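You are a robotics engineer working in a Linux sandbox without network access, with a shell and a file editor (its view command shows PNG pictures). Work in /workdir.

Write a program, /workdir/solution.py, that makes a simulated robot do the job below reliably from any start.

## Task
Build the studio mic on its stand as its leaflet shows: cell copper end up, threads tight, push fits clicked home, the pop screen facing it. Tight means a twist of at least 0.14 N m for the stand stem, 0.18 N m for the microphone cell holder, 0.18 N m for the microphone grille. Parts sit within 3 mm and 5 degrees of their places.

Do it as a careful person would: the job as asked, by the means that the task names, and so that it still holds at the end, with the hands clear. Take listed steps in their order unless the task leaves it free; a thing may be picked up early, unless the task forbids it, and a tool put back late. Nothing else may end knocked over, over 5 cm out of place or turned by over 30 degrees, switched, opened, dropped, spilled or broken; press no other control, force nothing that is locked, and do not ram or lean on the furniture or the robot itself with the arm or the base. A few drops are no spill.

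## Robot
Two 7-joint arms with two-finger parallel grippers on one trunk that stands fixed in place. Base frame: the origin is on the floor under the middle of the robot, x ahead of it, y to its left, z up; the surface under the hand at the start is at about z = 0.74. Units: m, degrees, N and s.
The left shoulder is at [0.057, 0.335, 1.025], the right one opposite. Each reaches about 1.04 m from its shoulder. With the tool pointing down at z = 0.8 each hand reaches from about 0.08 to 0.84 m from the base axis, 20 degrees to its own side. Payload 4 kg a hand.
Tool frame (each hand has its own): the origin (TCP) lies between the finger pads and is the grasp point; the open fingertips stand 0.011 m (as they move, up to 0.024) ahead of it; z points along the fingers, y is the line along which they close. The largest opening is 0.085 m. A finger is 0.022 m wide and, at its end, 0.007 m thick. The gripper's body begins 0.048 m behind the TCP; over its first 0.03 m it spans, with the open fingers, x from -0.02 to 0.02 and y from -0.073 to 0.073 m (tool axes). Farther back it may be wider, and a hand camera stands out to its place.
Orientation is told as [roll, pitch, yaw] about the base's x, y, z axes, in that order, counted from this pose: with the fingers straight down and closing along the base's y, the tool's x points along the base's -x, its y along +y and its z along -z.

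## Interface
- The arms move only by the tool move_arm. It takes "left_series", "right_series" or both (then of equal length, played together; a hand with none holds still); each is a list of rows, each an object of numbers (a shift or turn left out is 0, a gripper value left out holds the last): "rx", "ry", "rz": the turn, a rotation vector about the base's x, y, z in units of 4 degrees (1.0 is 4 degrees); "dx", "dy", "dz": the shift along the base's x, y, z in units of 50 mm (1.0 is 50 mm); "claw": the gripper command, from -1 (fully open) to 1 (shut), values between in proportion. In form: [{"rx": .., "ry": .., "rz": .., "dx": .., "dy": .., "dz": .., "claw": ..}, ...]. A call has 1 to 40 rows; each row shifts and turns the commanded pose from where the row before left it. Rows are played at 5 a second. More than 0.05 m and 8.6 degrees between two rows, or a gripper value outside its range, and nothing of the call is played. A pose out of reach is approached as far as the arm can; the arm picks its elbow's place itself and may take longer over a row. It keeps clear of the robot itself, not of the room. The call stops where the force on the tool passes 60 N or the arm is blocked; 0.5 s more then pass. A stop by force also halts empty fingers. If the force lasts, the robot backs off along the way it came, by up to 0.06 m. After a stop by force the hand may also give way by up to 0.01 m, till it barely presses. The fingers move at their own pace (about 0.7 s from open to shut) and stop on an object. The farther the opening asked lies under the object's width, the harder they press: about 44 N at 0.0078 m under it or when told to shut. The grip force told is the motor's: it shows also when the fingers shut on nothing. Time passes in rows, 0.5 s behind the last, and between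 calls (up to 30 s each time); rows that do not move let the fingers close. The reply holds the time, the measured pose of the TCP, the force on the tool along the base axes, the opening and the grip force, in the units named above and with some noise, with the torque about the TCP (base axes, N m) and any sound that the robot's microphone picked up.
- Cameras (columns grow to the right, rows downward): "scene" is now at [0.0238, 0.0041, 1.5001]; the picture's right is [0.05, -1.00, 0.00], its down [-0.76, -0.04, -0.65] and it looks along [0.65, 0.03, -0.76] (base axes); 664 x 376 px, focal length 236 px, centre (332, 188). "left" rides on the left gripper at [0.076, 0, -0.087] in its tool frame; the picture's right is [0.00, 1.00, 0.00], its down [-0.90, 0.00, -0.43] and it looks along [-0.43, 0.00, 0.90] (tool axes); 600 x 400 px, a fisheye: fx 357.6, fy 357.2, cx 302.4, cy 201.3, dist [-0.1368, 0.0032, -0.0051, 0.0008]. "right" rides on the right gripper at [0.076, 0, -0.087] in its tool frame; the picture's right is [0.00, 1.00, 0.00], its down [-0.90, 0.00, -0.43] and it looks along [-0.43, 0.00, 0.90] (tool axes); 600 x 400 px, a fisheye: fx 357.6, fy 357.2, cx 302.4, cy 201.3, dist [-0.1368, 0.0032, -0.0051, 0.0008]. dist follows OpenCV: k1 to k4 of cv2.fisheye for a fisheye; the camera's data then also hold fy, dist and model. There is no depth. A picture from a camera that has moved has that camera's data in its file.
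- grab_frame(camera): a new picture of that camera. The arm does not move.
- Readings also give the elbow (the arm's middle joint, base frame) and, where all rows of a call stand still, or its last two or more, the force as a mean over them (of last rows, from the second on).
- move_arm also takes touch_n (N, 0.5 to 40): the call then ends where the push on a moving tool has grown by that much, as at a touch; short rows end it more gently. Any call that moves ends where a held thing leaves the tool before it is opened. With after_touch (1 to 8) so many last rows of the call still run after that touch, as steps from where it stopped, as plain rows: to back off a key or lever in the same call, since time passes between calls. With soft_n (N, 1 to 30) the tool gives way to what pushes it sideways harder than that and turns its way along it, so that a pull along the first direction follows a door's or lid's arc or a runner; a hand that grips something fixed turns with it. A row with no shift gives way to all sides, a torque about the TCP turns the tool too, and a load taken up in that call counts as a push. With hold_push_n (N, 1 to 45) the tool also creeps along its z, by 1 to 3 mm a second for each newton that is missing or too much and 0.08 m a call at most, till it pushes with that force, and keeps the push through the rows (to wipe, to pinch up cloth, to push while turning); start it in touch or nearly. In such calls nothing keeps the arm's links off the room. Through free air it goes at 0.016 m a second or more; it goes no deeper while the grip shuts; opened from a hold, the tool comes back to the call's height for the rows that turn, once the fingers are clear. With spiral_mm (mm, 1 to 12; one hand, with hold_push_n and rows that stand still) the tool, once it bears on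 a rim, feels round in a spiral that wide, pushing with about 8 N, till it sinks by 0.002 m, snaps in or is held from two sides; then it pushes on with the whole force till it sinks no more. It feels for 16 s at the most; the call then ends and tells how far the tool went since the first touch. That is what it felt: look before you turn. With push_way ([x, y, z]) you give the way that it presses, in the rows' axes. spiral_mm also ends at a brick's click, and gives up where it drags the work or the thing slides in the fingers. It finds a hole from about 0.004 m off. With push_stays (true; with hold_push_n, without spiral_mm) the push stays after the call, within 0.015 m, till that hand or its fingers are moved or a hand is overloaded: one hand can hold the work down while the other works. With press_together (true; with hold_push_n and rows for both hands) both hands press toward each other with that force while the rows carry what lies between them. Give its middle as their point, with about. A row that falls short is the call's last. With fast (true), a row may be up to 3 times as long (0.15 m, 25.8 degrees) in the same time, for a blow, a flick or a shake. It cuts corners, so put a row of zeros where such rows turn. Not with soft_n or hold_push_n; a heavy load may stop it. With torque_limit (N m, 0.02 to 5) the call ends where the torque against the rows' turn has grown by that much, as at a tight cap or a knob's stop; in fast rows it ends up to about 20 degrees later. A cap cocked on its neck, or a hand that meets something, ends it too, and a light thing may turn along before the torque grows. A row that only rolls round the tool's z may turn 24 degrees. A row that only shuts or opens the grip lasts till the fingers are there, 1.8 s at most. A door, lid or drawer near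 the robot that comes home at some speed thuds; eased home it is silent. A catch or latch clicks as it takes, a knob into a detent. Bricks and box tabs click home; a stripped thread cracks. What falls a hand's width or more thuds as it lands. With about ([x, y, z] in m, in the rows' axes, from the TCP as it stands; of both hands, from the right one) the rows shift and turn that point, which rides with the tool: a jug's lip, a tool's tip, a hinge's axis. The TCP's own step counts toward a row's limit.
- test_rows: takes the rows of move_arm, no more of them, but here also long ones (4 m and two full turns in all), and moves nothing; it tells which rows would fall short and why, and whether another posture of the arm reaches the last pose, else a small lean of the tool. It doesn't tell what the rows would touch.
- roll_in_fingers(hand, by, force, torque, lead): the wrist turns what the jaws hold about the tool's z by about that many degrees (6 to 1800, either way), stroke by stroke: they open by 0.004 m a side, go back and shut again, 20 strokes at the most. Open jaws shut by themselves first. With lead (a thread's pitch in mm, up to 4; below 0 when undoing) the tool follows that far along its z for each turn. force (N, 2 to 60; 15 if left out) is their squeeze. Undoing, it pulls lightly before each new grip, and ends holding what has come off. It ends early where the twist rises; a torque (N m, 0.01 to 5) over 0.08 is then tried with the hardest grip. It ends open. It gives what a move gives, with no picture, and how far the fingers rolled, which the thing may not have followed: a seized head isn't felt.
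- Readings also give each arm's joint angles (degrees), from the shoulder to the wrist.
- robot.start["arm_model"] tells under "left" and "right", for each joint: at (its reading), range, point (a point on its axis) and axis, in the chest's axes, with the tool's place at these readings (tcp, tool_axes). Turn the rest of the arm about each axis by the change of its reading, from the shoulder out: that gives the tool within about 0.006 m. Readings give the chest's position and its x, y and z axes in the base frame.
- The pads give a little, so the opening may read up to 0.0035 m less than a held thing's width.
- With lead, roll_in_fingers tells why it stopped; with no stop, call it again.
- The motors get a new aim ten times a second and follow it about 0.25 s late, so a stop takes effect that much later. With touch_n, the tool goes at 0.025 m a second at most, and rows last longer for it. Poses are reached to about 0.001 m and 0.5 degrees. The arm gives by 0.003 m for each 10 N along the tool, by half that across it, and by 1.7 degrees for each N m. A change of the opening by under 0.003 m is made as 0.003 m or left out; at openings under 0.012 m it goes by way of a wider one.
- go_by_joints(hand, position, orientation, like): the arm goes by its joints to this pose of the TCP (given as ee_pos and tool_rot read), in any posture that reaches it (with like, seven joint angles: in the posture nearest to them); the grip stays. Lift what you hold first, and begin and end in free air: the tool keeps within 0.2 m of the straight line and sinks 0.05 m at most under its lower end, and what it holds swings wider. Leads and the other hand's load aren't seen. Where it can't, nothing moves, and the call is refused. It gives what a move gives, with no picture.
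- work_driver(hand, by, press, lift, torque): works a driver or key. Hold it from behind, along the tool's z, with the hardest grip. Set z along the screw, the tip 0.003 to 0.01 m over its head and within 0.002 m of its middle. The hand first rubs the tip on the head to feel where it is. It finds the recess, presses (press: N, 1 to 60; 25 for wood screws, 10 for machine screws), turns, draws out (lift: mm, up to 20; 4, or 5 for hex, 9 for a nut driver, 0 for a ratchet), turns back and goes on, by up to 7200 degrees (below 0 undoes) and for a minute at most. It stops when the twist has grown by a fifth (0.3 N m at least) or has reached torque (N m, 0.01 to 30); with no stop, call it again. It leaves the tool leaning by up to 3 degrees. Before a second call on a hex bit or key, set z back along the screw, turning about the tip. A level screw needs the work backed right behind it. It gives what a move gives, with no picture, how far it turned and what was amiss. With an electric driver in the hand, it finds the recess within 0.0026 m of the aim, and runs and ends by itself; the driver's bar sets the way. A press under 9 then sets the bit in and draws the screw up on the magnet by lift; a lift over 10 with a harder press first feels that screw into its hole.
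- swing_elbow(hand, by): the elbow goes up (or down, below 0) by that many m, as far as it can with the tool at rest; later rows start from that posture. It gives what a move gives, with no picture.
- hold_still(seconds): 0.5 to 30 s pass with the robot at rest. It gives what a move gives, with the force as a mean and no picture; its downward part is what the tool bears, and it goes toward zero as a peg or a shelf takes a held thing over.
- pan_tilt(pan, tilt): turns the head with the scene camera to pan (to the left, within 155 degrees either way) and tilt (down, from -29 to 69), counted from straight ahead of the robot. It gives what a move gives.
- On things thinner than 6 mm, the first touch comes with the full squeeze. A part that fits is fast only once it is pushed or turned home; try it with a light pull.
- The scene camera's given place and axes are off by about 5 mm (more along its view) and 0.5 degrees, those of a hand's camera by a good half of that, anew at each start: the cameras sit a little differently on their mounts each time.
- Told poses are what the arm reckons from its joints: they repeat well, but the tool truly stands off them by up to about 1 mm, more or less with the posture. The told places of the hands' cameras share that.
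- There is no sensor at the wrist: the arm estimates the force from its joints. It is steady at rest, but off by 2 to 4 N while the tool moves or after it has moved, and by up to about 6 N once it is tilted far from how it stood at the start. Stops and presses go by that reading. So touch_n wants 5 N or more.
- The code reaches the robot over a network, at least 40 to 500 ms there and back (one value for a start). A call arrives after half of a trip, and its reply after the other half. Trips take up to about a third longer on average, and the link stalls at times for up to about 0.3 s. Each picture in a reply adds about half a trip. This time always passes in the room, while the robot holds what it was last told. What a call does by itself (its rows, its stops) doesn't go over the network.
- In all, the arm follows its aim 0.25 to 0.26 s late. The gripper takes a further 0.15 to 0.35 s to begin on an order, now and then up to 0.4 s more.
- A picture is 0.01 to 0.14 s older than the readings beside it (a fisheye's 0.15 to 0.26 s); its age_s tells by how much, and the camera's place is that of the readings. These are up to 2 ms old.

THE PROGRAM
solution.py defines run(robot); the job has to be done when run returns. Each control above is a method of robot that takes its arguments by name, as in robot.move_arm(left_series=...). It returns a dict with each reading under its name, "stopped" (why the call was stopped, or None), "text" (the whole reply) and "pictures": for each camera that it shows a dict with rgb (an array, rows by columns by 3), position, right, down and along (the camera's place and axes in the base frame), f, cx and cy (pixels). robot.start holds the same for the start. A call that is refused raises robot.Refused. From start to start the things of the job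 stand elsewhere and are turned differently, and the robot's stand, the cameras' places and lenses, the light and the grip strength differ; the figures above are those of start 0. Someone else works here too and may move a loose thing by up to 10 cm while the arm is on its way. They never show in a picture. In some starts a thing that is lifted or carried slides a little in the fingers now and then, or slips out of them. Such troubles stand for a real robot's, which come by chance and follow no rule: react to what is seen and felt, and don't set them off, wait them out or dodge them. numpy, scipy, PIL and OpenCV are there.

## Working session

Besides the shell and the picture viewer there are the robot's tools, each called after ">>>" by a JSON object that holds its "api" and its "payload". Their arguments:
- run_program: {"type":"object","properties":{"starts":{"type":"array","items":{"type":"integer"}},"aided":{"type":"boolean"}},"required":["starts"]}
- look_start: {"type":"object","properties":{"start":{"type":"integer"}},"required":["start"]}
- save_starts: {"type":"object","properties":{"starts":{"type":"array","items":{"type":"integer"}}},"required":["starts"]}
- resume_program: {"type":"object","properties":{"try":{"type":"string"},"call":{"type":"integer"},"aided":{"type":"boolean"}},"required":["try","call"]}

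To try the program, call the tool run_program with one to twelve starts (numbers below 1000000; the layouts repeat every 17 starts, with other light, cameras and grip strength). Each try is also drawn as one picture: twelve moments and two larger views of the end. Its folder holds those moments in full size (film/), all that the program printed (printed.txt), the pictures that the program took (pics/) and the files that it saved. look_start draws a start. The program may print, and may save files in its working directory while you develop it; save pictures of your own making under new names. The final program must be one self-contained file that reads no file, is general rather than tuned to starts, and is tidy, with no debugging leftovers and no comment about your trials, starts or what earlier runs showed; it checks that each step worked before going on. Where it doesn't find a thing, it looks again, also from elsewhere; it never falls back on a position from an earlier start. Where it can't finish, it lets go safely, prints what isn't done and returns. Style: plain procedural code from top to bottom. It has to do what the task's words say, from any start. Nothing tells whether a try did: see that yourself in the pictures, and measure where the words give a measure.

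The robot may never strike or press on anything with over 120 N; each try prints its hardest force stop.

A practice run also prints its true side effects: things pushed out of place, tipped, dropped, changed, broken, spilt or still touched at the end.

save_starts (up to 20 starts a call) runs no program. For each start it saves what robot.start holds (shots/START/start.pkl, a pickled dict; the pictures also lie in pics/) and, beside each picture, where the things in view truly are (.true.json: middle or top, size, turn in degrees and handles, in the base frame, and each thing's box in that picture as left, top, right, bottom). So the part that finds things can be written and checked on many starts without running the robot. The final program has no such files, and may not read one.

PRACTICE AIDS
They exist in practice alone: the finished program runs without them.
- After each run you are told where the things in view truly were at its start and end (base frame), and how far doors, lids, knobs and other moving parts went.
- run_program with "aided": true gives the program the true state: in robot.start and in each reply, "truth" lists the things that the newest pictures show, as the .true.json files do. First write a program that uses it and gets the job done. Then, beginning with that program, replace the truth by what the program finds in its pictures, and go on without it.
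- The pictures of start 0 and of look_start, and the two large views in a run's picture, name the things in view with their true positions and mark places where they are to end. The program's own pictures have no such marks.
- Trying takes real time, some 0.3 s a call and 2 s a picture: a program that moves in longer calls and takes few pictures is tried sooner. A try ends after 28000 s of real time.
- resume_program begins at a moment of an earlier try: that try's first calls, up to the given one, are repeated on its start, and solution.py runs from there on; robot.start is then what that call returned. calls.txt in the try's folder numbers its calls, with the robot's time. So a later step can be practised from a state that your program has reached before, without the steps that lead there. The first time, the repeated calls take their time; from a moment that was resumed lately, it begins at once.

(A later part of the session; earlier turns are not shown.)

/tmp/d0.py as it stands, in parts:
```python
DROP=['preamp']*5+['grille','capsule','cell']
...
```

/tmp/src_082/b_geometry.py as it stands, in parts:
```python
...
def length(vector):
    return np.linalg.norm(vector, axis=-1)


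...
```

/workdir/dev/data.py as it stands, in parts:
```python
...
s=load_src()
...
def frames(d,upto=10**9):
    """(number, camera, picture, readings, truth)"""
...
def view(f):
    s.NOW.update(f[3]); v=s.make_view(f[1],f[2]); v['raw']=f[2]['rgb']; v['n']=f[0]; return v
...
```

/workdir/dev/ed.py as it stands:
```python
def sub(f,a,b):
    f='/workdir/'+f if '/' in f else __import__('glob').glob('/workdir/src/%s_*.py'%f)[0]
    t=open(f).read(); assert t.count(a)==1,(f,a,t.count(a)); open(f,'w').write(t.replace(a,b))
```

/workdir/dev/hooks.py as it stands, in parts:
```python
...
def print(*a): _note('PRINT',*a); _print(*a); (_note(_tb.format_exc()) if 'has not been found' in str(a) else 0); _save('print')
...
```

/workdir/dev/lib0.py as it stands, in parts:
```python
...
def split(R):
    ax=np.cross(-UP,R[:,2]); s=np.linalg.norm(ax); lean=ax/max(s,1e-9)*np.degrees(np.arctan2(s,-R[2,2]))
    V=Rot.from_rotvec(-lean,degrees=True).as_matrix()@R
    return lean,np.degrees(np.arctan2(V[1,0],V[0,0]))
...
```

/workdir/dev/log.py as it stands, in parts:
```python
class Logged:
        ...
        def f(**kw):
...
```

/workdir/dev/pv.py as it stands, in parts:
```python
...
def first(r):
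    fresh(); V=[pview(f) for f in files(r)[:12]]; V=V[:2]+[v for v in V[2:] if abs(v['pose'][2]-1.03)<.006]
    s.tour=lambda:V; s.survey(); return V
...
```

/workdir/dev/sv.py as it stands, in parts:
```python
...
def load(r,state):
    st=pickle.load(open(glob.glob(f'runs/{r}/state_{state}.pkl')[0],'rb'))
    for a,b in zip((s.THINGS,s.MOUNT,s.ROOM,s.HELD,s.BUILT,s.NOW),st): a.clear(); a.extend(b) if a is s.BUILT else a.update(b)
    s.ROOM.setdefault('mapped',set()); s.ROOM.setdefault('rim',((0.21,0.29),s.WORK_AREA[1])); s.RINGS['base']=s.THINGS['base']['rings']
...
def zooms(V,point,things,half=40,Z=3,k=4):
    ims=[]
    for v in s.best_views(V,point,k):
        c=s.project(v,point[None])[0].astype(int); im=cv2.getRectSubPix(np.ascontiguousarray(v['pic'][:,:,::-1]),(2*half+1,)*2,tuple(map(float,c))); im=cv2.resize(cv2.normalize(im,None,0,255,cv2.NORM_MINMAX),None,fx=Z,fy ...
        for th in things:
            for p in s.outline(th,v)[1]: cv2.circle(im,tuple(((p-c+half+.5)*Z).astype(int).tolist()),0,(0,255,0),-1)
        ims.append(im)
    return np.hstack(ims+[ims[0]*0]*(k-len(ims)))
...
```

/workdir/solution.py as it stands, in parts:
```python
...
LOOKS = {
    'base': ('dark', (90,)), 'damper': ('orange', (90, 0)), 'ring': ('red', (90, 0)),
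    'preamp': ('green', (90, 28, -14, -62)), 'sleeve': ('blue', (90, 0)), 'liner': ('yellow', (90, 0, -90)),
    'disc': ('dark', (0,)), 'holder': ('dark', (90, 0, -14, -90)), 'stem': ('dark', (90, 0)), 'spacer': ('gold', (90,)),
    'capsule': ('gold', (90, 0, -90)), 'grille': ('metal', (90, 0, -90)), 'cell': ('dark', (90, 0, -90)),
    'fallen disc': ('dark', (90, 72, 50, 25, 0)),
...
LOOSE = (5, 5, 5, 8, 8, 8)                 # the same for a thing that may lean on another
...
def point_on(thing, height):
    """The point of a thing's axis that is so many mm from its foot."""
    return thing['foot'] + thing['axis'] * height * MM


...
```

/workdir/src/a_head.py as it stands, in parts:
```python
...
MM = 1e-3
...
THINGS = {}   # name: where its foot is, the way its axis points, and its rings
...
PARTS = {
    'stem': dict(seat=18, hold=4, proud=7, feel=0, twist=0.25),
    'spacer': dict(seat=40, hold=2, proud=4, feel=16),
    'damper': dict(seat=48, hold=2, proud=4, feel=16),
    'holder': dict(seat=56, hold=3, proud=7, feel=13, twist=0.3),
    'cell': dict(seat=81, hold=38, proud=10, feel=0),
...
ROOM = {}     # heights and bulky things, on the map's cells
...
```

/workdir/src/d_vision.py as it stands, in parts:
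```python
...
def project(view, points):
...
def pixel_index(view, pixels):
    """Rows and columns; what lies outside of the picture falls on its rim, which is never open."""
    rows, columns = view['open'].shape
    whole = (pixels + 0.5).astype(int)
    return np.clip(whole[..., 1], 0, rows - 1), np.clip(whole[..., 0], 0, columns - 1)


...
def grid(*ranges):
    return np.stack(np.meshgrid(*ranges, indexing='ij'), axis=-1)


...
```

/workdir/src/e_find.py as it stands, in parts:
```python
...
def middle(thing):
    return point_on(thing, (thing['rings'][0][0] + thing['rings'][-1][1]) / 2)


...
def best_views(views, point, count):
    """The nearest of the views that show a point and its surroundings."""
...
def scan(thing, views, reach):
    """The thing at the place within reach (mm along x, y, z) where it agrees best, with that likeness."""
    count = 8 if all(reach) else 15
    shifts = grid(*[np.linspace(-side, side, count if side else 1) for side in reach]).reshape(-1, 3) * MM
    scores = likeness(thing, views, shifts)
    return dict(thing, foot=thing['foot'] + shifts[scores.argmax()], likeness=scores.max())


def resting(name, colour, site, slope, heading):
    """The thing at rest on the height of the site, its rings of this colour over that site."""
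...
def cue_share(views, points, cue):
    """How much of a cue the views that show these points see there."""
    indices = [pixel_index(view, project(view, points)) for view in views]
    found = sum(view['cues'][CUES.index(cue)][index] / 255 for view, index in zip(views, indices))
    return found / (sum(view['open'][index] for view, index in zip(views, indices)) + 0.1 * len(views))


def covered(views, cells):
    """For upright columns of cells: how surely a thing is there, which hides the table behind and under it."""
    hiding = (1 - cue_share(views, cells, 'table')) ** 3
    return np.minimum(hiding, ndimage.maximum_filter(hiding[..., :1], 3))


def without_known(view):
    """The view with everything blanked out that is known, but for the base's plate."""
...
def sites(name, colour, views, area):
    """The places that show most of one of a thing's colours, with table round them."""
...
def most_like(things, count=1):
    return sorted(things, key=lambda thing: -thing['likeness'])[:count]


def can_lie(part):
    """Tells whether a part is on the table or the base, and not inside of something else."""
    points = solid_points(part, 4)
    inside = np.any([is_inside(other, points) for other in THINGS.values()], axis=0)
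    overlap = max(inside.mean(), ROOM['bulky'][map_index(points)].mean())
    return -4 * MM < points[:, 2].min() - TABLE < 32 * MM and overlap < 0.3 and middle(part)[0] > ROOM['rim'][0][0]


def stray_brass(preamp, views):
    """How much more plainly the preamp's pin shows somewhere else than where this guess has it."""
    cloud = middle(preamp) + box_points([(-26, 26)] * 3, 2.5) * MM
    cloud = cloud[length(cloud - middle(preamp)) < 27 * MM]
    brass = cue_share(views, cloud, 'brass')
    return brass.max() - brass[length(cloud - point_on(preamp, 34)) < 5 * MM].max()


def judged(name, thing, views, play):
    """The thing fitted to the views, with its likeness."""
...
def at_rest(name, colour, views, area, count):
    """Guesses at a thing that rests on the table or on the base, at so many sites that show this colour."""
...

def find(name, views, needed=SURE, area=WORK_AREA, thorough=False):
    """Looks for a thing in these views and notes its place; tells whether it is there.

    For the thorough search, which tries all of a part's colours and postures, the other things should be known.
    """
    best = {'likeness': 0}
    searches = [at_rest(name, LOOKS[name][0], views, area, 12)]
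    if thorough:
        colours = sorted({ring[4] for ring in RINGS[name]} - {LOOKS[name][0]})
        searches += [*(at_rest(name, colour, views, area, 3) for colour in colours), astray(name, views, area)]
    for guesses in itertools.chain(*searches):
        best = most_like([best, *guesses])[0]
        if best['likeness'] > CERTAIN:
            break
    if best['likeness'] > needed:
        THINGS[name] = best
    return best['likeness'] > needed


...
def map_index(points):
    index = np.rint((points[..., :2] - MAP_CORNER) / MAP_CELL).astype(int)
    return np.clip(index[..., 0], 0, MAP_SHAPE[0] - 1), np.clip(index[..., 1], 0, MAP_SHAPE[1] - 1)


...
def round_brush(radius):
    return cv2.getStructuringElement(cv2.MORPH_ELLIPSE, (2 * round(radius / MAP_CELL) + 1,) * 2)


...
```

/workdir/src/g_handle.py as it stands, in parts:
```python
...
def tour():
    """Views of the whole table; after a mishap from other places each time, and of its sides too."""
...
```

```bash
cd /workdir; cat > /tmp/c7.py <<'E'
import sys; sys.path.insert(0,'dev')
from sv import *
r='084_start173'; load(r,'print_883'); F=[f for f in frames('runs/'+r,1025) if f[0]>832]
p=np.array([.499,-.063,.758]); rows=[]
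for a,b in((832,883),(883,973),(973,1025)):
    V=[view(f) for f in F if a<f[0]<=b]
    for v in V: v['pic']=v['raw']
    print(len(V),len(s.best_views(V,p,9)),s.ROOM['bulky'][s.map_index(p)],s.ROOM['heights'][s.map_index(p)])
    rest=[s.without_known(v) for v in V]
    for c in('green','brass','metal'): print(c,[np.round(x[:2]*1e3).astype(int).tolist() for x in s.itertools.islice(s.sites('preamp',c,rest,s.WORK_AREA),8)])
    g=[]
    for h in range(0,360,12):
        th=s.resting('preamp','metal',p*s.FLAT+[0,0,.74],-14,h); g.append(s.scan(th,s.best_views(V,p,3),14*s.FLAT))
    j=s.judged('preamp',s.most_like(g)[0],s.best_views(V,p,5),s.STANDING); print(j['likeness'],s.can_lie(j),s.stray_brass(j,s.best_views(V,p,5)))
    rows.append(zooms(V,p,[j],50,2,6))
cv2.imwrite('v/a.png',np.vstack(rows))
E
python3 /tmp/c7.py | cut -c1-900
```

```text
12 8 False 0.0
green []
brass [[625, -310], [655, 190], [615, -325], [635, 195], [620, 275], [555, -145], [620, 255], [740, -310]]
metal [[785, -135], [775, 100], [775, 35], [780, 265], [775, -50], [795, -355], [775, 0], [775, -100]]
0.5845074161575199 True 0.0
15 8 False 0.0
green []
brass [[625, -310], [615, -325], [635, 190], [655, 195], [620, 285], [740, -310], [620, 265], [550, -140]]
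metal [[785, -135], [775, 100], [775, 35], [775, -55], [795, -355], [775, 250], [775, -100], [775, 0]]
0.5618113985109583 True 0.0
12 7 False 0.0
green []
brass [[620, -315], [635, 195], [620, 285], [660, 190], [650, 205], [555, -135], [635, -305], [645, 180]]
metal [[785, -135], [775, 105], [775, 35], [775, 70], [795, -355], [775, -55], [775, 250], [775, 0]]
0.5911662566177898 True 0.0
```

View /workdir/v/a.png

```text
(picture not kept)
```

```bash
cd /workdir; cat > /tmp/c8.py <<'E'
import sys; sys.path.insert(0,'dev')
from sv import *
r='084_start173'; load(r,'print_883'); F=[f for f in frames('runs/'+r,883) if f[0]>832]
V=[view(f) for f in F]; rest=[s.without_known(v) for v in V]; MM=1e-3
columns=s.grid(*[np.arange(a,b,5*MM) for a,b in s.WORK_AREA],s.TABLE+np.array([6,18,30,42])*MM); cells=columns[:,:,0]
near=s.length((cells-[.499,-.063,0])*s.FLAT)<.025
cov=s.covered(rest,columns); print('covered',cov[near].max(0)); ims=[]
free=cv2.dilate(s.ROOM['heights'],s.round_brush(.01))[s.map_index(cells)]==0
for c,rad in(('green',14),('brass',2.6),('metal',21)):
    sh=s.cue_share(rest,columns,c); a=cv2.GaussianBlur(sh*cov,(0,0),rad/9).max(2); b=cv2.GaussianBlur(sh,(0,0),rad/9).max(2)
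    print(c,'share',sh[near].max(0),'strength %.3f'%a[near].max(),'others free %.3f'%a[free&(s.length((cells-[.499,-.063,0])*s.FLAT)>.04)].max(),'raw %.2f vs %.2f'%(b[near].max(),b[free&(s.length((cells-[.499,-.063,0])*s.FLAT)>.04)].max()))
    ims.append(np.sqrt(a)*255*(.4+.6*free))
e=sum(v['cues'][:8].max(0)[s.pixel_index(v,s.project(v,columns))]/255 for v in rest)/(sum(v['open'][s.pixel_index(v,s.project(v,columns))] for v in rest)+1.2)
e=cv2.GaussianBlur(e,(0,0),2).max(2); ims.append(e*500*(.4+.6*free)); print('edge',e[near].max())
cv2.imwrite('v/a.png',cv2.resize(np.vstack([np.hstack([i[::-1,::-1] for i in ims[k:k+2]]) for k in(0,2)]).clip(0,255).astype(np.uint8),None,fx=3,fy=3,interpolation=0))
E
python3 /tmp/c8.py | cut -c1-900
```

```text
covered [0.78 0.75 0.78 0.78]
green share [0.12 0.11 0.12 0.06] strength 0.023 others free 0.012 raw 0.05 vs 0.05
brass share [0.11 0.22 0.12 0.14] strength 0.057 others free 0.266 raw 0.21 vs 0.62
metal share [0.86 0.85 0.88 0.86] strength 0.212 others free 0.817 raw 0.72 vs 0.82
edge 0.5376682727756488
```

View /workdir/v/a.png

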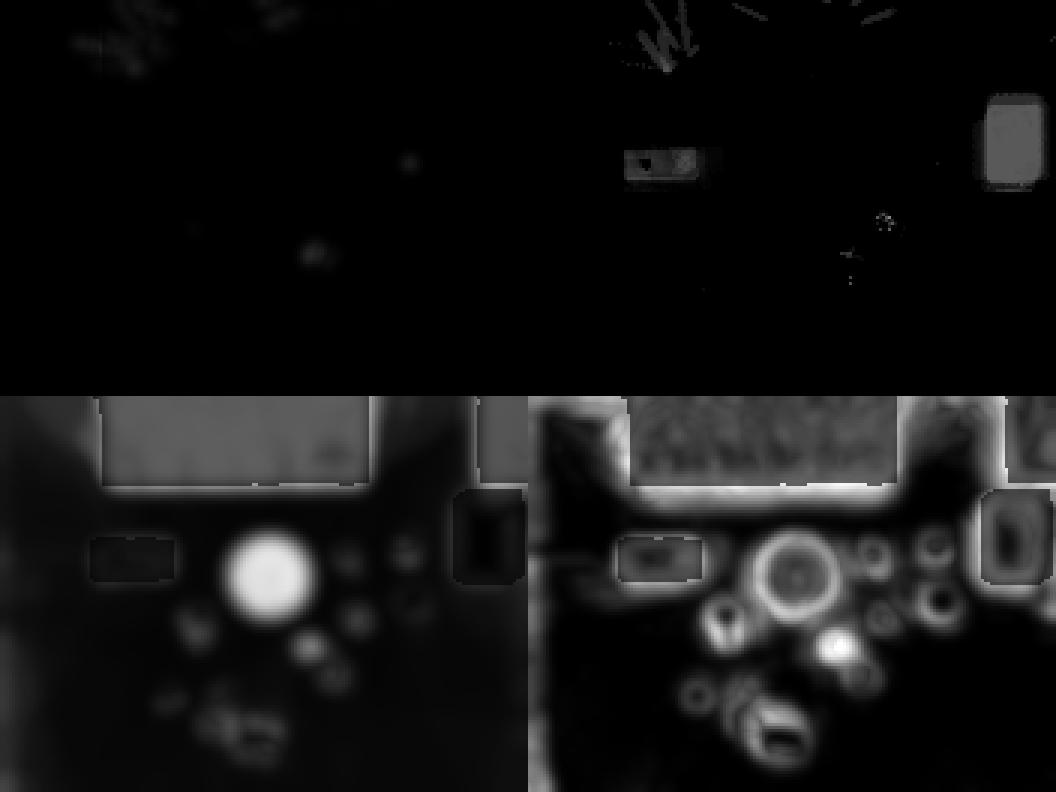

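```bash
cd /workdir; PYTHONPATH=dev python3 - <<'E'
from ed import sub
sub('e','''def sites(name, colour, views, area):''','''def openness(cells):
    """1 on the open table, and less beside what is on the room's map."""
    return np.prod([np.where(cv2.dilate(ROOM['heights'], round_brush(gap))[map_index(cells)] > 0, 0.3, 1)
                    for gap in (5 * MM, 30 * MM)], axis=0)


def sites(name, colour, views, area):''')
sub('e',"""    while strength.max() > 0.04:
""","""    strength[strength < 0.02] = 0
    if name in PARTS and name not in ROOM['mapped']:
        strength *= openness(cells)
    while strength.any():
""")
sub('e',"""    free = covered(rest, cells) * ~ROOM['bulky'][map_index(cells)]
    for gap in (5 * MM, 30 * MM):
        free[cv2.dilate(ROOM['heights'], round_brush(gap))[map_index(cells)] > 0] *= 0.3
""","""    free = covered(rest, cells) * openness(cells) * ~ROOM['bulky'][map_index(cells)]
""")
sub('e',"at_rest(name, colour, views, area, 3) for","at_rest(name, colour, views, area, 4) for")
E
cat > /tmp/c9.py <<'E'
import sys; sys.path.insert(0,'dev')
from sv import *
# every later survey of the drop runs: is the dropped part proposed, and how well is it scored with and without close views?
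r=sys.argv[1]; load(r,sorted(glob.glob(f'runs/{r}/state_preamp_*'))[0].split('state_')[1][:-4])
F=list(frames('runs/'+r)); drops=[(int(l.split()[0]),l.split()[3]) for l in open(f'runs/{r}/notes.txt') if ' DROP ' in l]
for n0,name in drops:
    G=[f for f in F if f[0]>n0 and f[1]!='scene']; tour=[f for f in G if abs(f[3][f[1]+'_ee_pos'][2]-1.03)<.005][:12 if r>'084' else 10]
    V=[view(f) for f in tour]; T=tour[-1][4]; c=np.array(T[name]['centre'])
    keep={k:s.THINGS[k] for k in('base','disc','screen')}; s.THINGS.clear(); s.THINGS.update(keep)
    for k in s.PARTS:
        if k not in(name,'screen'): s.find(k,V,s.PLAIN)
    t=time.time(); a=s.find(name,V,s.PLAIN) or s.find(name,V,s.FAINT,thorough=True) and 'thorough'; p=s.THINGS.get(name)
    print(n0,name,T[name]['tilt'],a,'%.0fs'%(time.time()-t),p and ('%.2f'%p['likeness'],np.round((s.middle(p)-c)*1e3),round(90-np.degrees(np.arcsin(p['axis'][2])))),flush=True)
E
export OMP_NUM_THREADS=1; (python3 /tmp/c9.py 084_start173; python3 /tmp/c9.py 083_start181) > /tmp/o0 2>&1 & python3 /tmp/c9.py 084_start139; wait; cat /tmp/o0
```

```text
122 preamp 149 thorough 29s ('0.72', array([-0., -1.,  1.]), 152)
317 preamp 16 True 2s ('0.63', array([-1.,  2., -4.]), 0)
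466 preamp 149 thorough 5s ('0.76', array([-1., -0.,  1.]), 152)
685 preamp 105 True 1s ('0.66', array([-1., -0.,  1.]), 104)
821 preamp 105 thorough 23s ('0.58', array([-1., -1.,  1.]), 104)
1050 grille 90 True 1s ('0.72', array([-1., -1.,  0.]), 90)
1217 capsule 90 True 0s ('0.75', array([-2., -1.,  0.]), 90)
1398 cell 90 True 3s ('0.72', array([-2., -1.,  0.]), 90)
125 preamp 0 True 3s ('0.70', array([ 0.,  1., -0.]), 0)
219 preamp 105 True 2s ('0.62', array([0., 0., 1.]), 104)
357 preamp 150 thorough 25s ('0.68', array([ 1., -1., -2.]), 163)
591 preamp 150 thorough 25s ('0.61', array([-3.,  3., -2.]), 180)
832 preamp 105 thorough 25s ('0.59', array([1., 1., 1.]), 104)
1205 grille 90 True 1s ('0.75', array([-0.,  1., -0.]), 90)
1344 capsule 90 True 0s ('0.79', array([-1.,  1., -1.]), 90)
1495 cell 90 True 1s ('0.75', array([-0.,  0., -0.]), 90)
192 preamp 105 True 3s ('0.66', array([ 0., -2.,  1.]), 104)
458 preamp 105 True 1s ('0.71', array([-0., -1.,  1.]), 104)
595 preamp 105 True 1s ('0.65', array([ 0., -1.,  1.]), 104)
741 preamp 105 True 1s ('0.65', array([ 1., -2.,  1.]), 104)
952 preamp 105 True 1s ('0.68', array([-0., -1.,  1.]), 104)
1089 preamp 0 True 1s ('0.76', array([-0., -1., -1.]), 0)
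```

```bash
cd /workdir; PYTHONPATH=dev python3 - <<'E'
from ed import sub
sub('e','''def stray_brass(preamp, views):
    """How much more plainly the preamp's pin shows somewhere else than where this guess has it."""''','''def trust_in_pin(preamp, views):
    """A little over 1 where the views show the preamp's pin where this guess has it, far under 1 where elsewhere."""''')
sub('e',"    return brass.max() - brass[length(cloud - point_on(preamp, 34)) < 5 * MM].max()","    return 1 + 0.6 * brass[length(cloud - point_on(preamp, 34)) < 5 * MM].max() - 0.5 * brass.max()")
sub('e',"trust *= 1 - stray_brass(thing, views) / 2","trust *= trust_in_pin(thing, views)")
sub('e',"    if play is LOOSE and abs(thing['axis'][2]) > 0.98:","    if play is LOOSE and abs(thing['axis'][2]) > 0.98 and 90 * np.sign(thing['axis'][2]) in LOOKS[name][1]:")
E
cat > /tmp/c10.py <<'E'
import sys; sys.path.insert(0,'dev')
from pv import *
for r in sys.argv[1:]:
    calls=[]; s.inspect=lambda n,v=():(calls.append(n),False)[1]
    t=time.time(); V=first(r); print(r,'%.0fs'%(time.time()-t),calls,set(s.LOOKS)-set(s.THINGS),{n[:4]:round(float(t['likeness']),2) for n,t in s.THINGS.items() if t.get('likeness',1)<.7},np.round(s.middle(s.THINGS['preamp'])*1e3),s.THINGS['preamp']['axis'],flush=True)
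E
export OMP_NUM_THREADS=1; python3 /tmp/c10.py 082_start169 082_start172 082_start173 > /tmp/o0 2>&1 & python3 /tmp/c10.py 082_start175 082_start178 082_start181; wait; cat /tmp/o0
cat src/*.py > solution.py; python3 -m pyflakes solution.py; python3 -c "import solution"; awk 'length>120' solution.py
```

```text
082_start175 14s [] {'fallen disc'} {'prea': 0.68, 'disc': 0.66, 'caps': 0.69, 'cell': 0.66} [510. 271. 759.] [-0.  0.  1.]
082_start178 14s [] {'fallen disc'} {'cell': 0.65} [574. 231. 759.] [ 0. -0.  1.]
082_start181 31s [] {'fallen disc'} {'prea': 0.69, 'cell': 0.56} [466. 190. 759.] [-0.  0.  1.]
082_start169 14s [] {'fallen disc'} {} [484.  69. 759.] [-0. -0.  1.]
082_start172 14s [] {'fallen disc'} {'prea': 0.7, 'cell': 0.68} [606. 273. 759.] [0. 0. 1.]
082_start173 13s [] {'fallen disc'} {'prea': 0.69} [522. 267. 759.] [-0.  0.  1.]
python3.13: No module named pyflakes
```

>>> {"api": "run_program", "payload": {"starts": [187,188,190,191,193,194]}}

```text
start 187: the program ran to its end; ended at 1774 s after 839 calls; force stops 0; side effects: none; picture: runs/085_start187/film.png
truly, at the start (base frame, m): microphone stand base middle [0.562, 0.104, 0.755], turned -89.0 degrees; brass spacer middle [0.689, 0.064, 0.744], turned 156.0 degrees; orange rubber damper middle [0.748, 0.076, 0.744], turned -108.0 degrees; copper-topped cell middle [0.664, 0.394, 0.765], turned 29.0 degrees; red trim ring middle [0.655, 0.254, 0.744], turned 38.0 degrees; yellow foam liner middle [0.584, 0.227, 0.754], turned 160.0 degrees; stand stem middle [0.519, -0.022, 0.753], turned 119.0 degrees; microphone cell holder middle [0.861, 0.359, 0.761], turned 172.0 degrees; blue microphone sleeve middle [0.696, -0.053, 0.773], turned -95.0 degrees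; microphone preamplifier middle [0.674, 0.165, 0.759], turned -3.0 degrees; microphone capsule middle [0.455, -0.078, 0.751], turned -41.0 degrees; microphone grille middle [0.614, -0.149, 0.763], turned -72.0 degrees; pop screen middle [0.776, 0.31, 0.855], turned -94.0 degrees
truly, at the end (base frame, m): microphone stand base middle [0.55, 0.084, 0.755], turned -92.0 degrees; brass spacer middle [0.55, 0.084, 0.784], turned 142.0 degrees; orange rubber damper middle [0.55, 0.084, 0.792], turned -94.0 degrees; red trim ring middle [0.55, 0.084, 0.89], turned 167.0 degrees; stand stem middle [0.55, 0.084, 0.782], turned -134.0 degrees; microphone cell holder middle [0.55, 0.084, 0.826], turned 45.0 degrees; blue microphone sleeve middle [0.55, 0.084, 0.847], turned -143.0 degrees; microphone preamplifier middle [0.55, 0.084, 0.893], turned -128.0 degrees; microphone grille middle [0.55, 0.084, 0.918], turned -82.0 degrees; pop screen middle [0.504, 0.086, 0.861], turned 88.0 degrees; valve guard middle [0.645, -0.46, 0.881], turned -90.0 degrees; brass thumb nut middle [0.645, -0.363, 0.895], turned -90.0 degrees; brass thumb nut middle [0.645, -0.557, 0.895], turned -90.0 degrees; valve middle [0.645, -0.46, 0.828], turned -90.0 degrees; valve middle [0.645, -0.41, 0.828], turned -90.0 degrees; valve middle [0.645, -0.51, 0.828], turned -90.0 degrees
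screen: the screen has slid in the fingers
the microphone is built

start 188: the program ran to its end; ended at 1865 s after 909 calls; force stops 0; side effects: none; picture: runs/085_start188/film.png
truly, at the start (base frame, m): microphone stand base middle [0.696, 0.018, 0.755], turned -175.0 degrees; brass spacer middle [0.508, 0.121, 0.744], turned 94.0 degrees; orange rubber damper middle [0.499, -0.036, 0.744], turned 42.0 degrees; copper-topped cell middle [0.445, 0.071, 0.765], turned 93.0 degrees; red trim ring middle [0.575, 0.335, 0.744], turned -94.0 degrees; yellow foam liner middle [0.472, 0.203, 0.754], turned -74.0 degrees; stand stem middle [0.71, -0.096, 0.753], turned 138.0 degrees; microphone cell holder middle [0.699, -0.174, 0.761], turned -176.0 degrees; blue microphone sleeve middle [0.44, -0.144, 0.761], turned 70.0 degrees; microphone preamplifier middle [0.674, 0.251, 0.759], turned 159.0 degrees; microphone capsule middle [0.584, 0.012, 0.751], turned 110.0 degrees; microphone grille middle [0.38, 0.013, 0.763], turned -143.0 degrees; pop screen middle [0.594, 0.216, 0.855], turned -86.0 degrees; peg board middle [0.596, 0.191, 0.754], turned -86.0 degrees; brass thumb nut middle [0.595, -0.463, 0.895], turned -90.0 degrees; orange tray middle [0.677, -0.35, 0.754], turned -90.0 degrees
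truly, at the end (base frame, m): microphone stand base middle [0.606, 0.015, 0.755], turned -171.0 degrees; red trim ring middle [0.606, 0.015, 0.89], turned 54.0 degrees; stand stem middle [0.606, 0.015, 0.782], turned -45.0 degrees; microphone cell holder middle [0.606, 0.015, 0.826], turned 115.0 degrees; blue microphone sleeve middle [0.606, 0.015, 0.847], turned -98.0 degrees; microphone preamplifier middle [0.606, 0.015, 0.893], turned 5.0 degrees; microphone grille middle [0.606, 0.015, 0.918], turned 147.0 degrees; pop screen middle [0.599, 0.061, 0.861], turned -172.0 degrees; brass thumb nut middle [0.595, -0.463, 0.895], turned -90.0 degrees; valve guard middle [0.595, -0.56, 0.881], turned -90.0 degrees; valve middle [0.595, -0.51, 0.828], turned -90.0 degrees; valve middle [0.595, -0.56, 0.828], turned -90.0 degrees; brass thumb nut middle [0.595, -0.657, 0.895], turned -90.0 degrees; valve middle [0.595, -0.61, 0.828], turned -90.0 degrees; valve amplifier volume knob middle [0.55, -0.648, 0.767], turned to 0.0 degrees (shut -135.0, open 135.0); peg board middle [0.595, 0.191, 0.754], turned -85.0 degrees
truly, parts that move: valve amplifier volume knob turns from -135 (shut) to 135 (open) degrees: 0 at the start, 0 to 0 on the way, 0 at the end
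holder: the fingers did not get hold of the holder
the microphone is built

start 190: the program ran to its end; ended at 1661 s after 755 calls; force stops 0; side effects: none; picture: runs/085_start190/film.png
truly, at the start (base frame, m): microphone stand base middle [0.667, 0.015, 0.755], turned -76.0 degrees; brass spacer middle [0.416, 0.175, 0.744], turned 70.0 degrees; orange rubber damper middle [0.541, -0.035, 0.744], turned -160.0 degrees; copper-topped cell middle [0.427, 0.087, 0.765], turned 103.0 degrees; red trim ring middle [0.376, 0.095, 0.744], turned 0.0 degrees; yellow foam liner middle [0.66, -0.223, 0.754], turned 71.0 degrees; stand stem middle [0.639, -0.127, 0.753], turned -149.0 degrees; microphone cell holder middle [0.533, 0.122, 0.761], turned -170.0 degrees; blue microphone sleeve middle [0.427, 0.02, 0.761], turned 169.0 degrees; microphone preamplifier middle [0.523, 0.266, 0.759], turned -170.0 degrees; microphone capsule middle [0.544, -0.136, 0.751], turned 172.0 degrees; microphone grille middle [0.574, -0.232, 0.763], turned -32.0 degrees; pop screen middle [0.643, 0.259, 0.855], turned -89.0 degrees; peg board middle [0.644, 0.234, 0.754], turned -89.0 degrees
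truly, at the end (base frame, m): microphone stand base middle [0.611, 0.003, 0.755], turned -75.0 degrees; red trim ring middle [0.611, 0.003, 0.89], turned 161.0 degrees; stand stem middle [0.611, 0.003, 0.782], turned 60.0 degrees; microphone cell holder middle [0.611, 0.003, 0.826], turned 68.0 degrees; blue microphone sleeve middle [0.611, 0.003, 0.847], turned 176.0 degrees; microphone preamplifier middle [0.611, 0.003, 0.894], turned 6.0 degrees; microphone grille middle [0.611, 0.003, 0.918], turned -69.0 degrees; pop screen middle [0.566, -0.009, 0.861], turned -75.0 degrees; brass thumb nut middle [0.595, -0.463, 0.895], turned -90.0 degrees; valve guard middle [0.595, -0.56, 0.881], turned -90.0 degrees; valve middle [0.595, -0.51, 0.828], turned -90.0 degrees; valve middle [0.595, -0.56, 0.828], turned -90.0 degrees; brass thumb nut middle [0.595, -0.657, 0.895], turned -90.0 degrees; valve middle [0.595, -0.61, 0.828], turned -90.0 degrees; valve amplifier volume knob middle [0.55, -0.648, 0.767], turned to 0.0 degrees (shut -135.0, open 135.0); valve amplifier middle [0.627, -0.56, 0.82], turned -90.0 degrees
truly, parts that move: valve amplifier volume knob turns from -135 (shut) to 135 (open) degrees: 0 at the start, 0 to 0 on the way, 0 at the end
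the microphone is built

start 191: the program ran to its end; ended at 2163 s after 1011 calls; force stops 0; side effects: none; picture: runs/085_start191/film.png
truly, at the start (base frame, m): microphone stand base middle [0.637, 0.02, 0.755], turned -90.0 degrees; brass spacer middle [0.508, 0.235, 0.744], turned -144.0 degrees; orange rubber damper middle [0.537, -0.155, 0.744], turned -88.0 degrees; copper-topped cell middle [0.442, -0.011, 0.765], turned -128.0 degrees; red trim ring middle [0.679, 0.294, 0.744], turned -179.0 degrees; yellow foam liner middle [0.366, -0.115, 0.754], turned -102.0 degrees; stand stem middle [0.726, -0.088, 0.753], turned -154.0 degrees; microphone cell holder middle [0.409, 0.075, 0.761], turned -103.0 degrees; blue microphone sleeve middle [0.495, 0.13, 0.761], turned -28.0 degrees; microphone preamplifier middle [0.499, 0.028, 0.759], turned 126.0 degrees; microphone capsule middle [0.489, -0.089, 0.751], turned 103.0 degrees; microphone grille middle [0.617, -0.119, 0.763], turned 21.0 degrees; pop screen middle [0.649, 0.203, 0.855], turned -98.0 degrees; brass thumb nut middle [0.595, -0.463, 0.895], turned -90.0 degrees; peg board middle [0.646, 0.178, 0.754], turned -98.0 degrees
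truly, at the end (base frame, m): microphone stand base middle [0.614, 0.001, 0.755], turned -92.0 degrees; red trim ring middle [0.614, 0.001, 0.89], turned -61.0 degrees; stand stem middle [0.614, 0.001, 0.782], turned 56.0 degrees; microphone cell holder middle [0.614, 0.001, 0.826], turned 93.0 degrees; blue microphone sleeve middle [0.614, 0.001, 0.847], turned 137.0 degrees; microphone preamplifier middle [0.614, 0.001, 0.893], turned 54.0 degrees; microphone grille middle [0.614, 0.001, 0.918], turned -25.0 degrees; pop screen middle [0.568, 0.002, 0.861], turned -91.0 degrees; brass thumb nut middle [0.595, -0.463, 0.895], turned -90.0 degrees; valve guard middle [0.595, -0.56, 0.881], turned -90.0 degrees; valve middle [0.595, -0.51, 0.828], turned -90.0 degrees; valve middle [0.595, -0.56, 0.828], turned -90.0 degrees; brass thumb nut middle [0.595, -0.657, 0.895], turned -90.0 degrees; valve middle [0.595, -0.61, 0.828], turned -90.0 degrees; valve amplifier volume knob middle [0.55, -0.648, 0.767], turned to 0.0 degrees (shut -135.0, open 135.0); valve amplifier middle [0.627, -0.56, 0.82], turned -90.0 degrees
truly, parts that move: valve amplifier volume knob turns from -135 (shut) to 135 (open) degrees: 0 at the start, 0 to 0 on the way, 0 at the end
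sleeve: the fingers did not get hold of the sleeve
the microphone is built

start 193: the program ran to its end; ended at 1647 s after 811 calls; force stops 0; side effects: none; picture: runs/085_start193/film.png
truly, at the start (base frame, m): microphone stand base middle [0.651, 0.081, 0.755], turned -88.0 degrees; brass spacer middle [0.578, -0.049, 0.744], turned 173.0 degrees; orange rubber damper middle [0.437, -0.028, 0.744], turned 148.0 degrees; copper-topped cell middle [0.599, 0.355, 0.765], turned 125.0 degrees; red trim ring middle [0.688, 0.385, 0.744], turned -141.0 degrees; yellow foam liner middle [0.699, -0.05, 0.754], turned -35.0 degrees; stand stem middle [0.706, -0.134, 0.753], turned 128.0 degrees; microphone cell holder middle [0.613, 0.232, 0.761], turned -87.0 degrees; blue microphone sleeve middle [0.538, 0.153, 0.761], turned -16.0 degrees; microphone preamplifier middle [0.538, 0.329, 0.759], turned 10.0 degrees; microphone capsule middle [0.434, -0.148, 0.751], turned 122.0 degrees; microphone grille middle [0.594, -0.201, 0.763], turned -6.0 degrees; pop screen middle [0.703, 0.251, 0.855], turned -84.0 degrees; brass thumb nut middle [0.595, -0.413, 0.895], turned -90.0 degrees
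truly, at the end (base frame, m): microphone stand base middle [0.585, 0.045, 0.755], turned -96.0 degrees; brass spacer middle [0.585, 0.046, 0.784], turned 126.0 degrees; orange rubber damper middle [0.585, 0.045, 0.792], turned 157.0 degrees; red trim ring middle [0.584, 0.045, 0.89], turned -10.0 degrees; stand stem middle [0.585, 0.045, 0.782], turned 105.0 degrees; microphone cell holder middle [0.585, 0.045, 0.826], turned 75.0 degrees; blue microphone sleeve middle [0.585, 0.045, 0.847], turned -177.0 degrees; microphone preamplifier middle [0.585, 0.045, 0.894], turned -131.0 degrees; microphone grille middle [0.585, 0.045, 0.918], turned -9.0 degrees; pop screen middle [0.539, 0.05, 0.861], turned -96.0 degrees; brass thumb nut middle [0.595, -0.413, 0.895], turned -90.0 degrees; valve guard middle [0.595, -0.51, 0.881], turned -90.0 degrees; brass thumb nut middle [0.595, -0.607, 0.895], turned -90.0 degrees; valve middle [0.595, -0.46, 0.828], turned -90.0 degrees; valve middle [0.595, -0.51, 0.828], turned -90.0 degrees; valve middle [0.595, -0.56, 0.828], turned -90.0 degrees
a push fit has popped under the grille
the microphone is built

start 194: the program ran to its end; ended at 1497 s after 712 calls; force stops 0; side effects: none; picture: runs/085_start194/film.png
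truly, at the start (base frame, m): microphone stand base middle [0.665, 0.073, 0.755], turned -102.0 degrees; brass spacer middle [0.572, 0.381, 0.744], turned -59.0 degrees; orange rubber damper middle [0.532, 0.09, 0.744], turned -12.0 degrees; copper-topped cell middle [0.447, 0.107, 0.765], turned 83.0 degrees; red trim ring middle [0.625, 0.214, 0.744], turned 26.0 degrees; yellow foam liner middle [0.439, 0.175, 0.754], turned 10.0 degrees; stand stem middle [0.683, -0.096, 0.753], turned 29.0 degrees; microphone cell holder middle [0.58, 0.293, 0.761], turned 22.0 degrees; blue microphone sleeve middle [0.529, 0.183, 0.761], turned -57.0 degrees; microphone preamplifier middle [0.457, -0.017, 0.759], turned -136.0 degrees; microphone capsule middle [0.393, -0.025, 0.751], turned -143.0 degrees; microphone grille middle [0.614, -0.194, 0.763], turned 41.0 degrees; pop screen middle [0.701, 0.259, 0.855], turned -91.0 degrees; peg board middle [0.701, 0.234, 0.754], turned -91.0 degrees; brass thumb nut middle [0.595, -0.413, 0.895], turned -90.0 degrees
truly, at the end (base frame, m): microphone stand base middle [0.61, 0.016, 0.755], turned -104.0 degrees; red trim ring middle [0.609, 0.016, 0.89], turned 8.0 degrees; microphone cell holder middle [0.61, 0.016, 0.826], turned 176.0 degrees; blue microphone sleeve middle [0.61, 0.016, 0.847], turned 26.0 degrees; microphone preamplifier middle [0.61, 0.016, 0.893], turned 130.0 degrees; microphone grille middle [0.61, 0.016, 0.918], turned -52.0 degrees; pop screen middle [0.565, 0.027, 0.861], turned -104.0 degrees; brass thumb nut middle [0.595, -0.413, 0.895], turned -90.0 degrees; valve guard middle [0.595, -0.51, 0.881], turned -90.0 degrees; brass thumb nut middle [0.595, -0.607, 0.895], turned -90.0 degrees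; valve middle [0.595, -0.46, 0.828], turned -90.0 degrees; valve middle [0.595, -0.51, 0.828], turned -90.0 degrees; valve middle [0.595, -0.56, 0.828], turned -90.0 degrees; valve amplifier volume knob middle [0.55, -0.598, 0.767], turned to 0.0 degrees (shut -135.0, open 135.0); valve amplifier middle [0.627, -0.51, 0.82], turned -90.0 degrees
truly, parts that move: valve amplifier volume knob turns from -135 (shut) to 135 (open) degrees: 0 at the start, 0 to 0 on the way, 0 at the end
the microphone is built
```

```bash
cd /workdir; cp solution.py good_085.py.txt; cp -r src /tmp/src_085; ls runs/085_start187/film
```

```text
00_0s.png
01_38s.png
02_94s.png
03_138s.png
04_194s.png
05_365s.png
06_565s.png
07_866s.png
08_1071s.png
09_1252s.png
10_1585s.png
11_1774s.png
```

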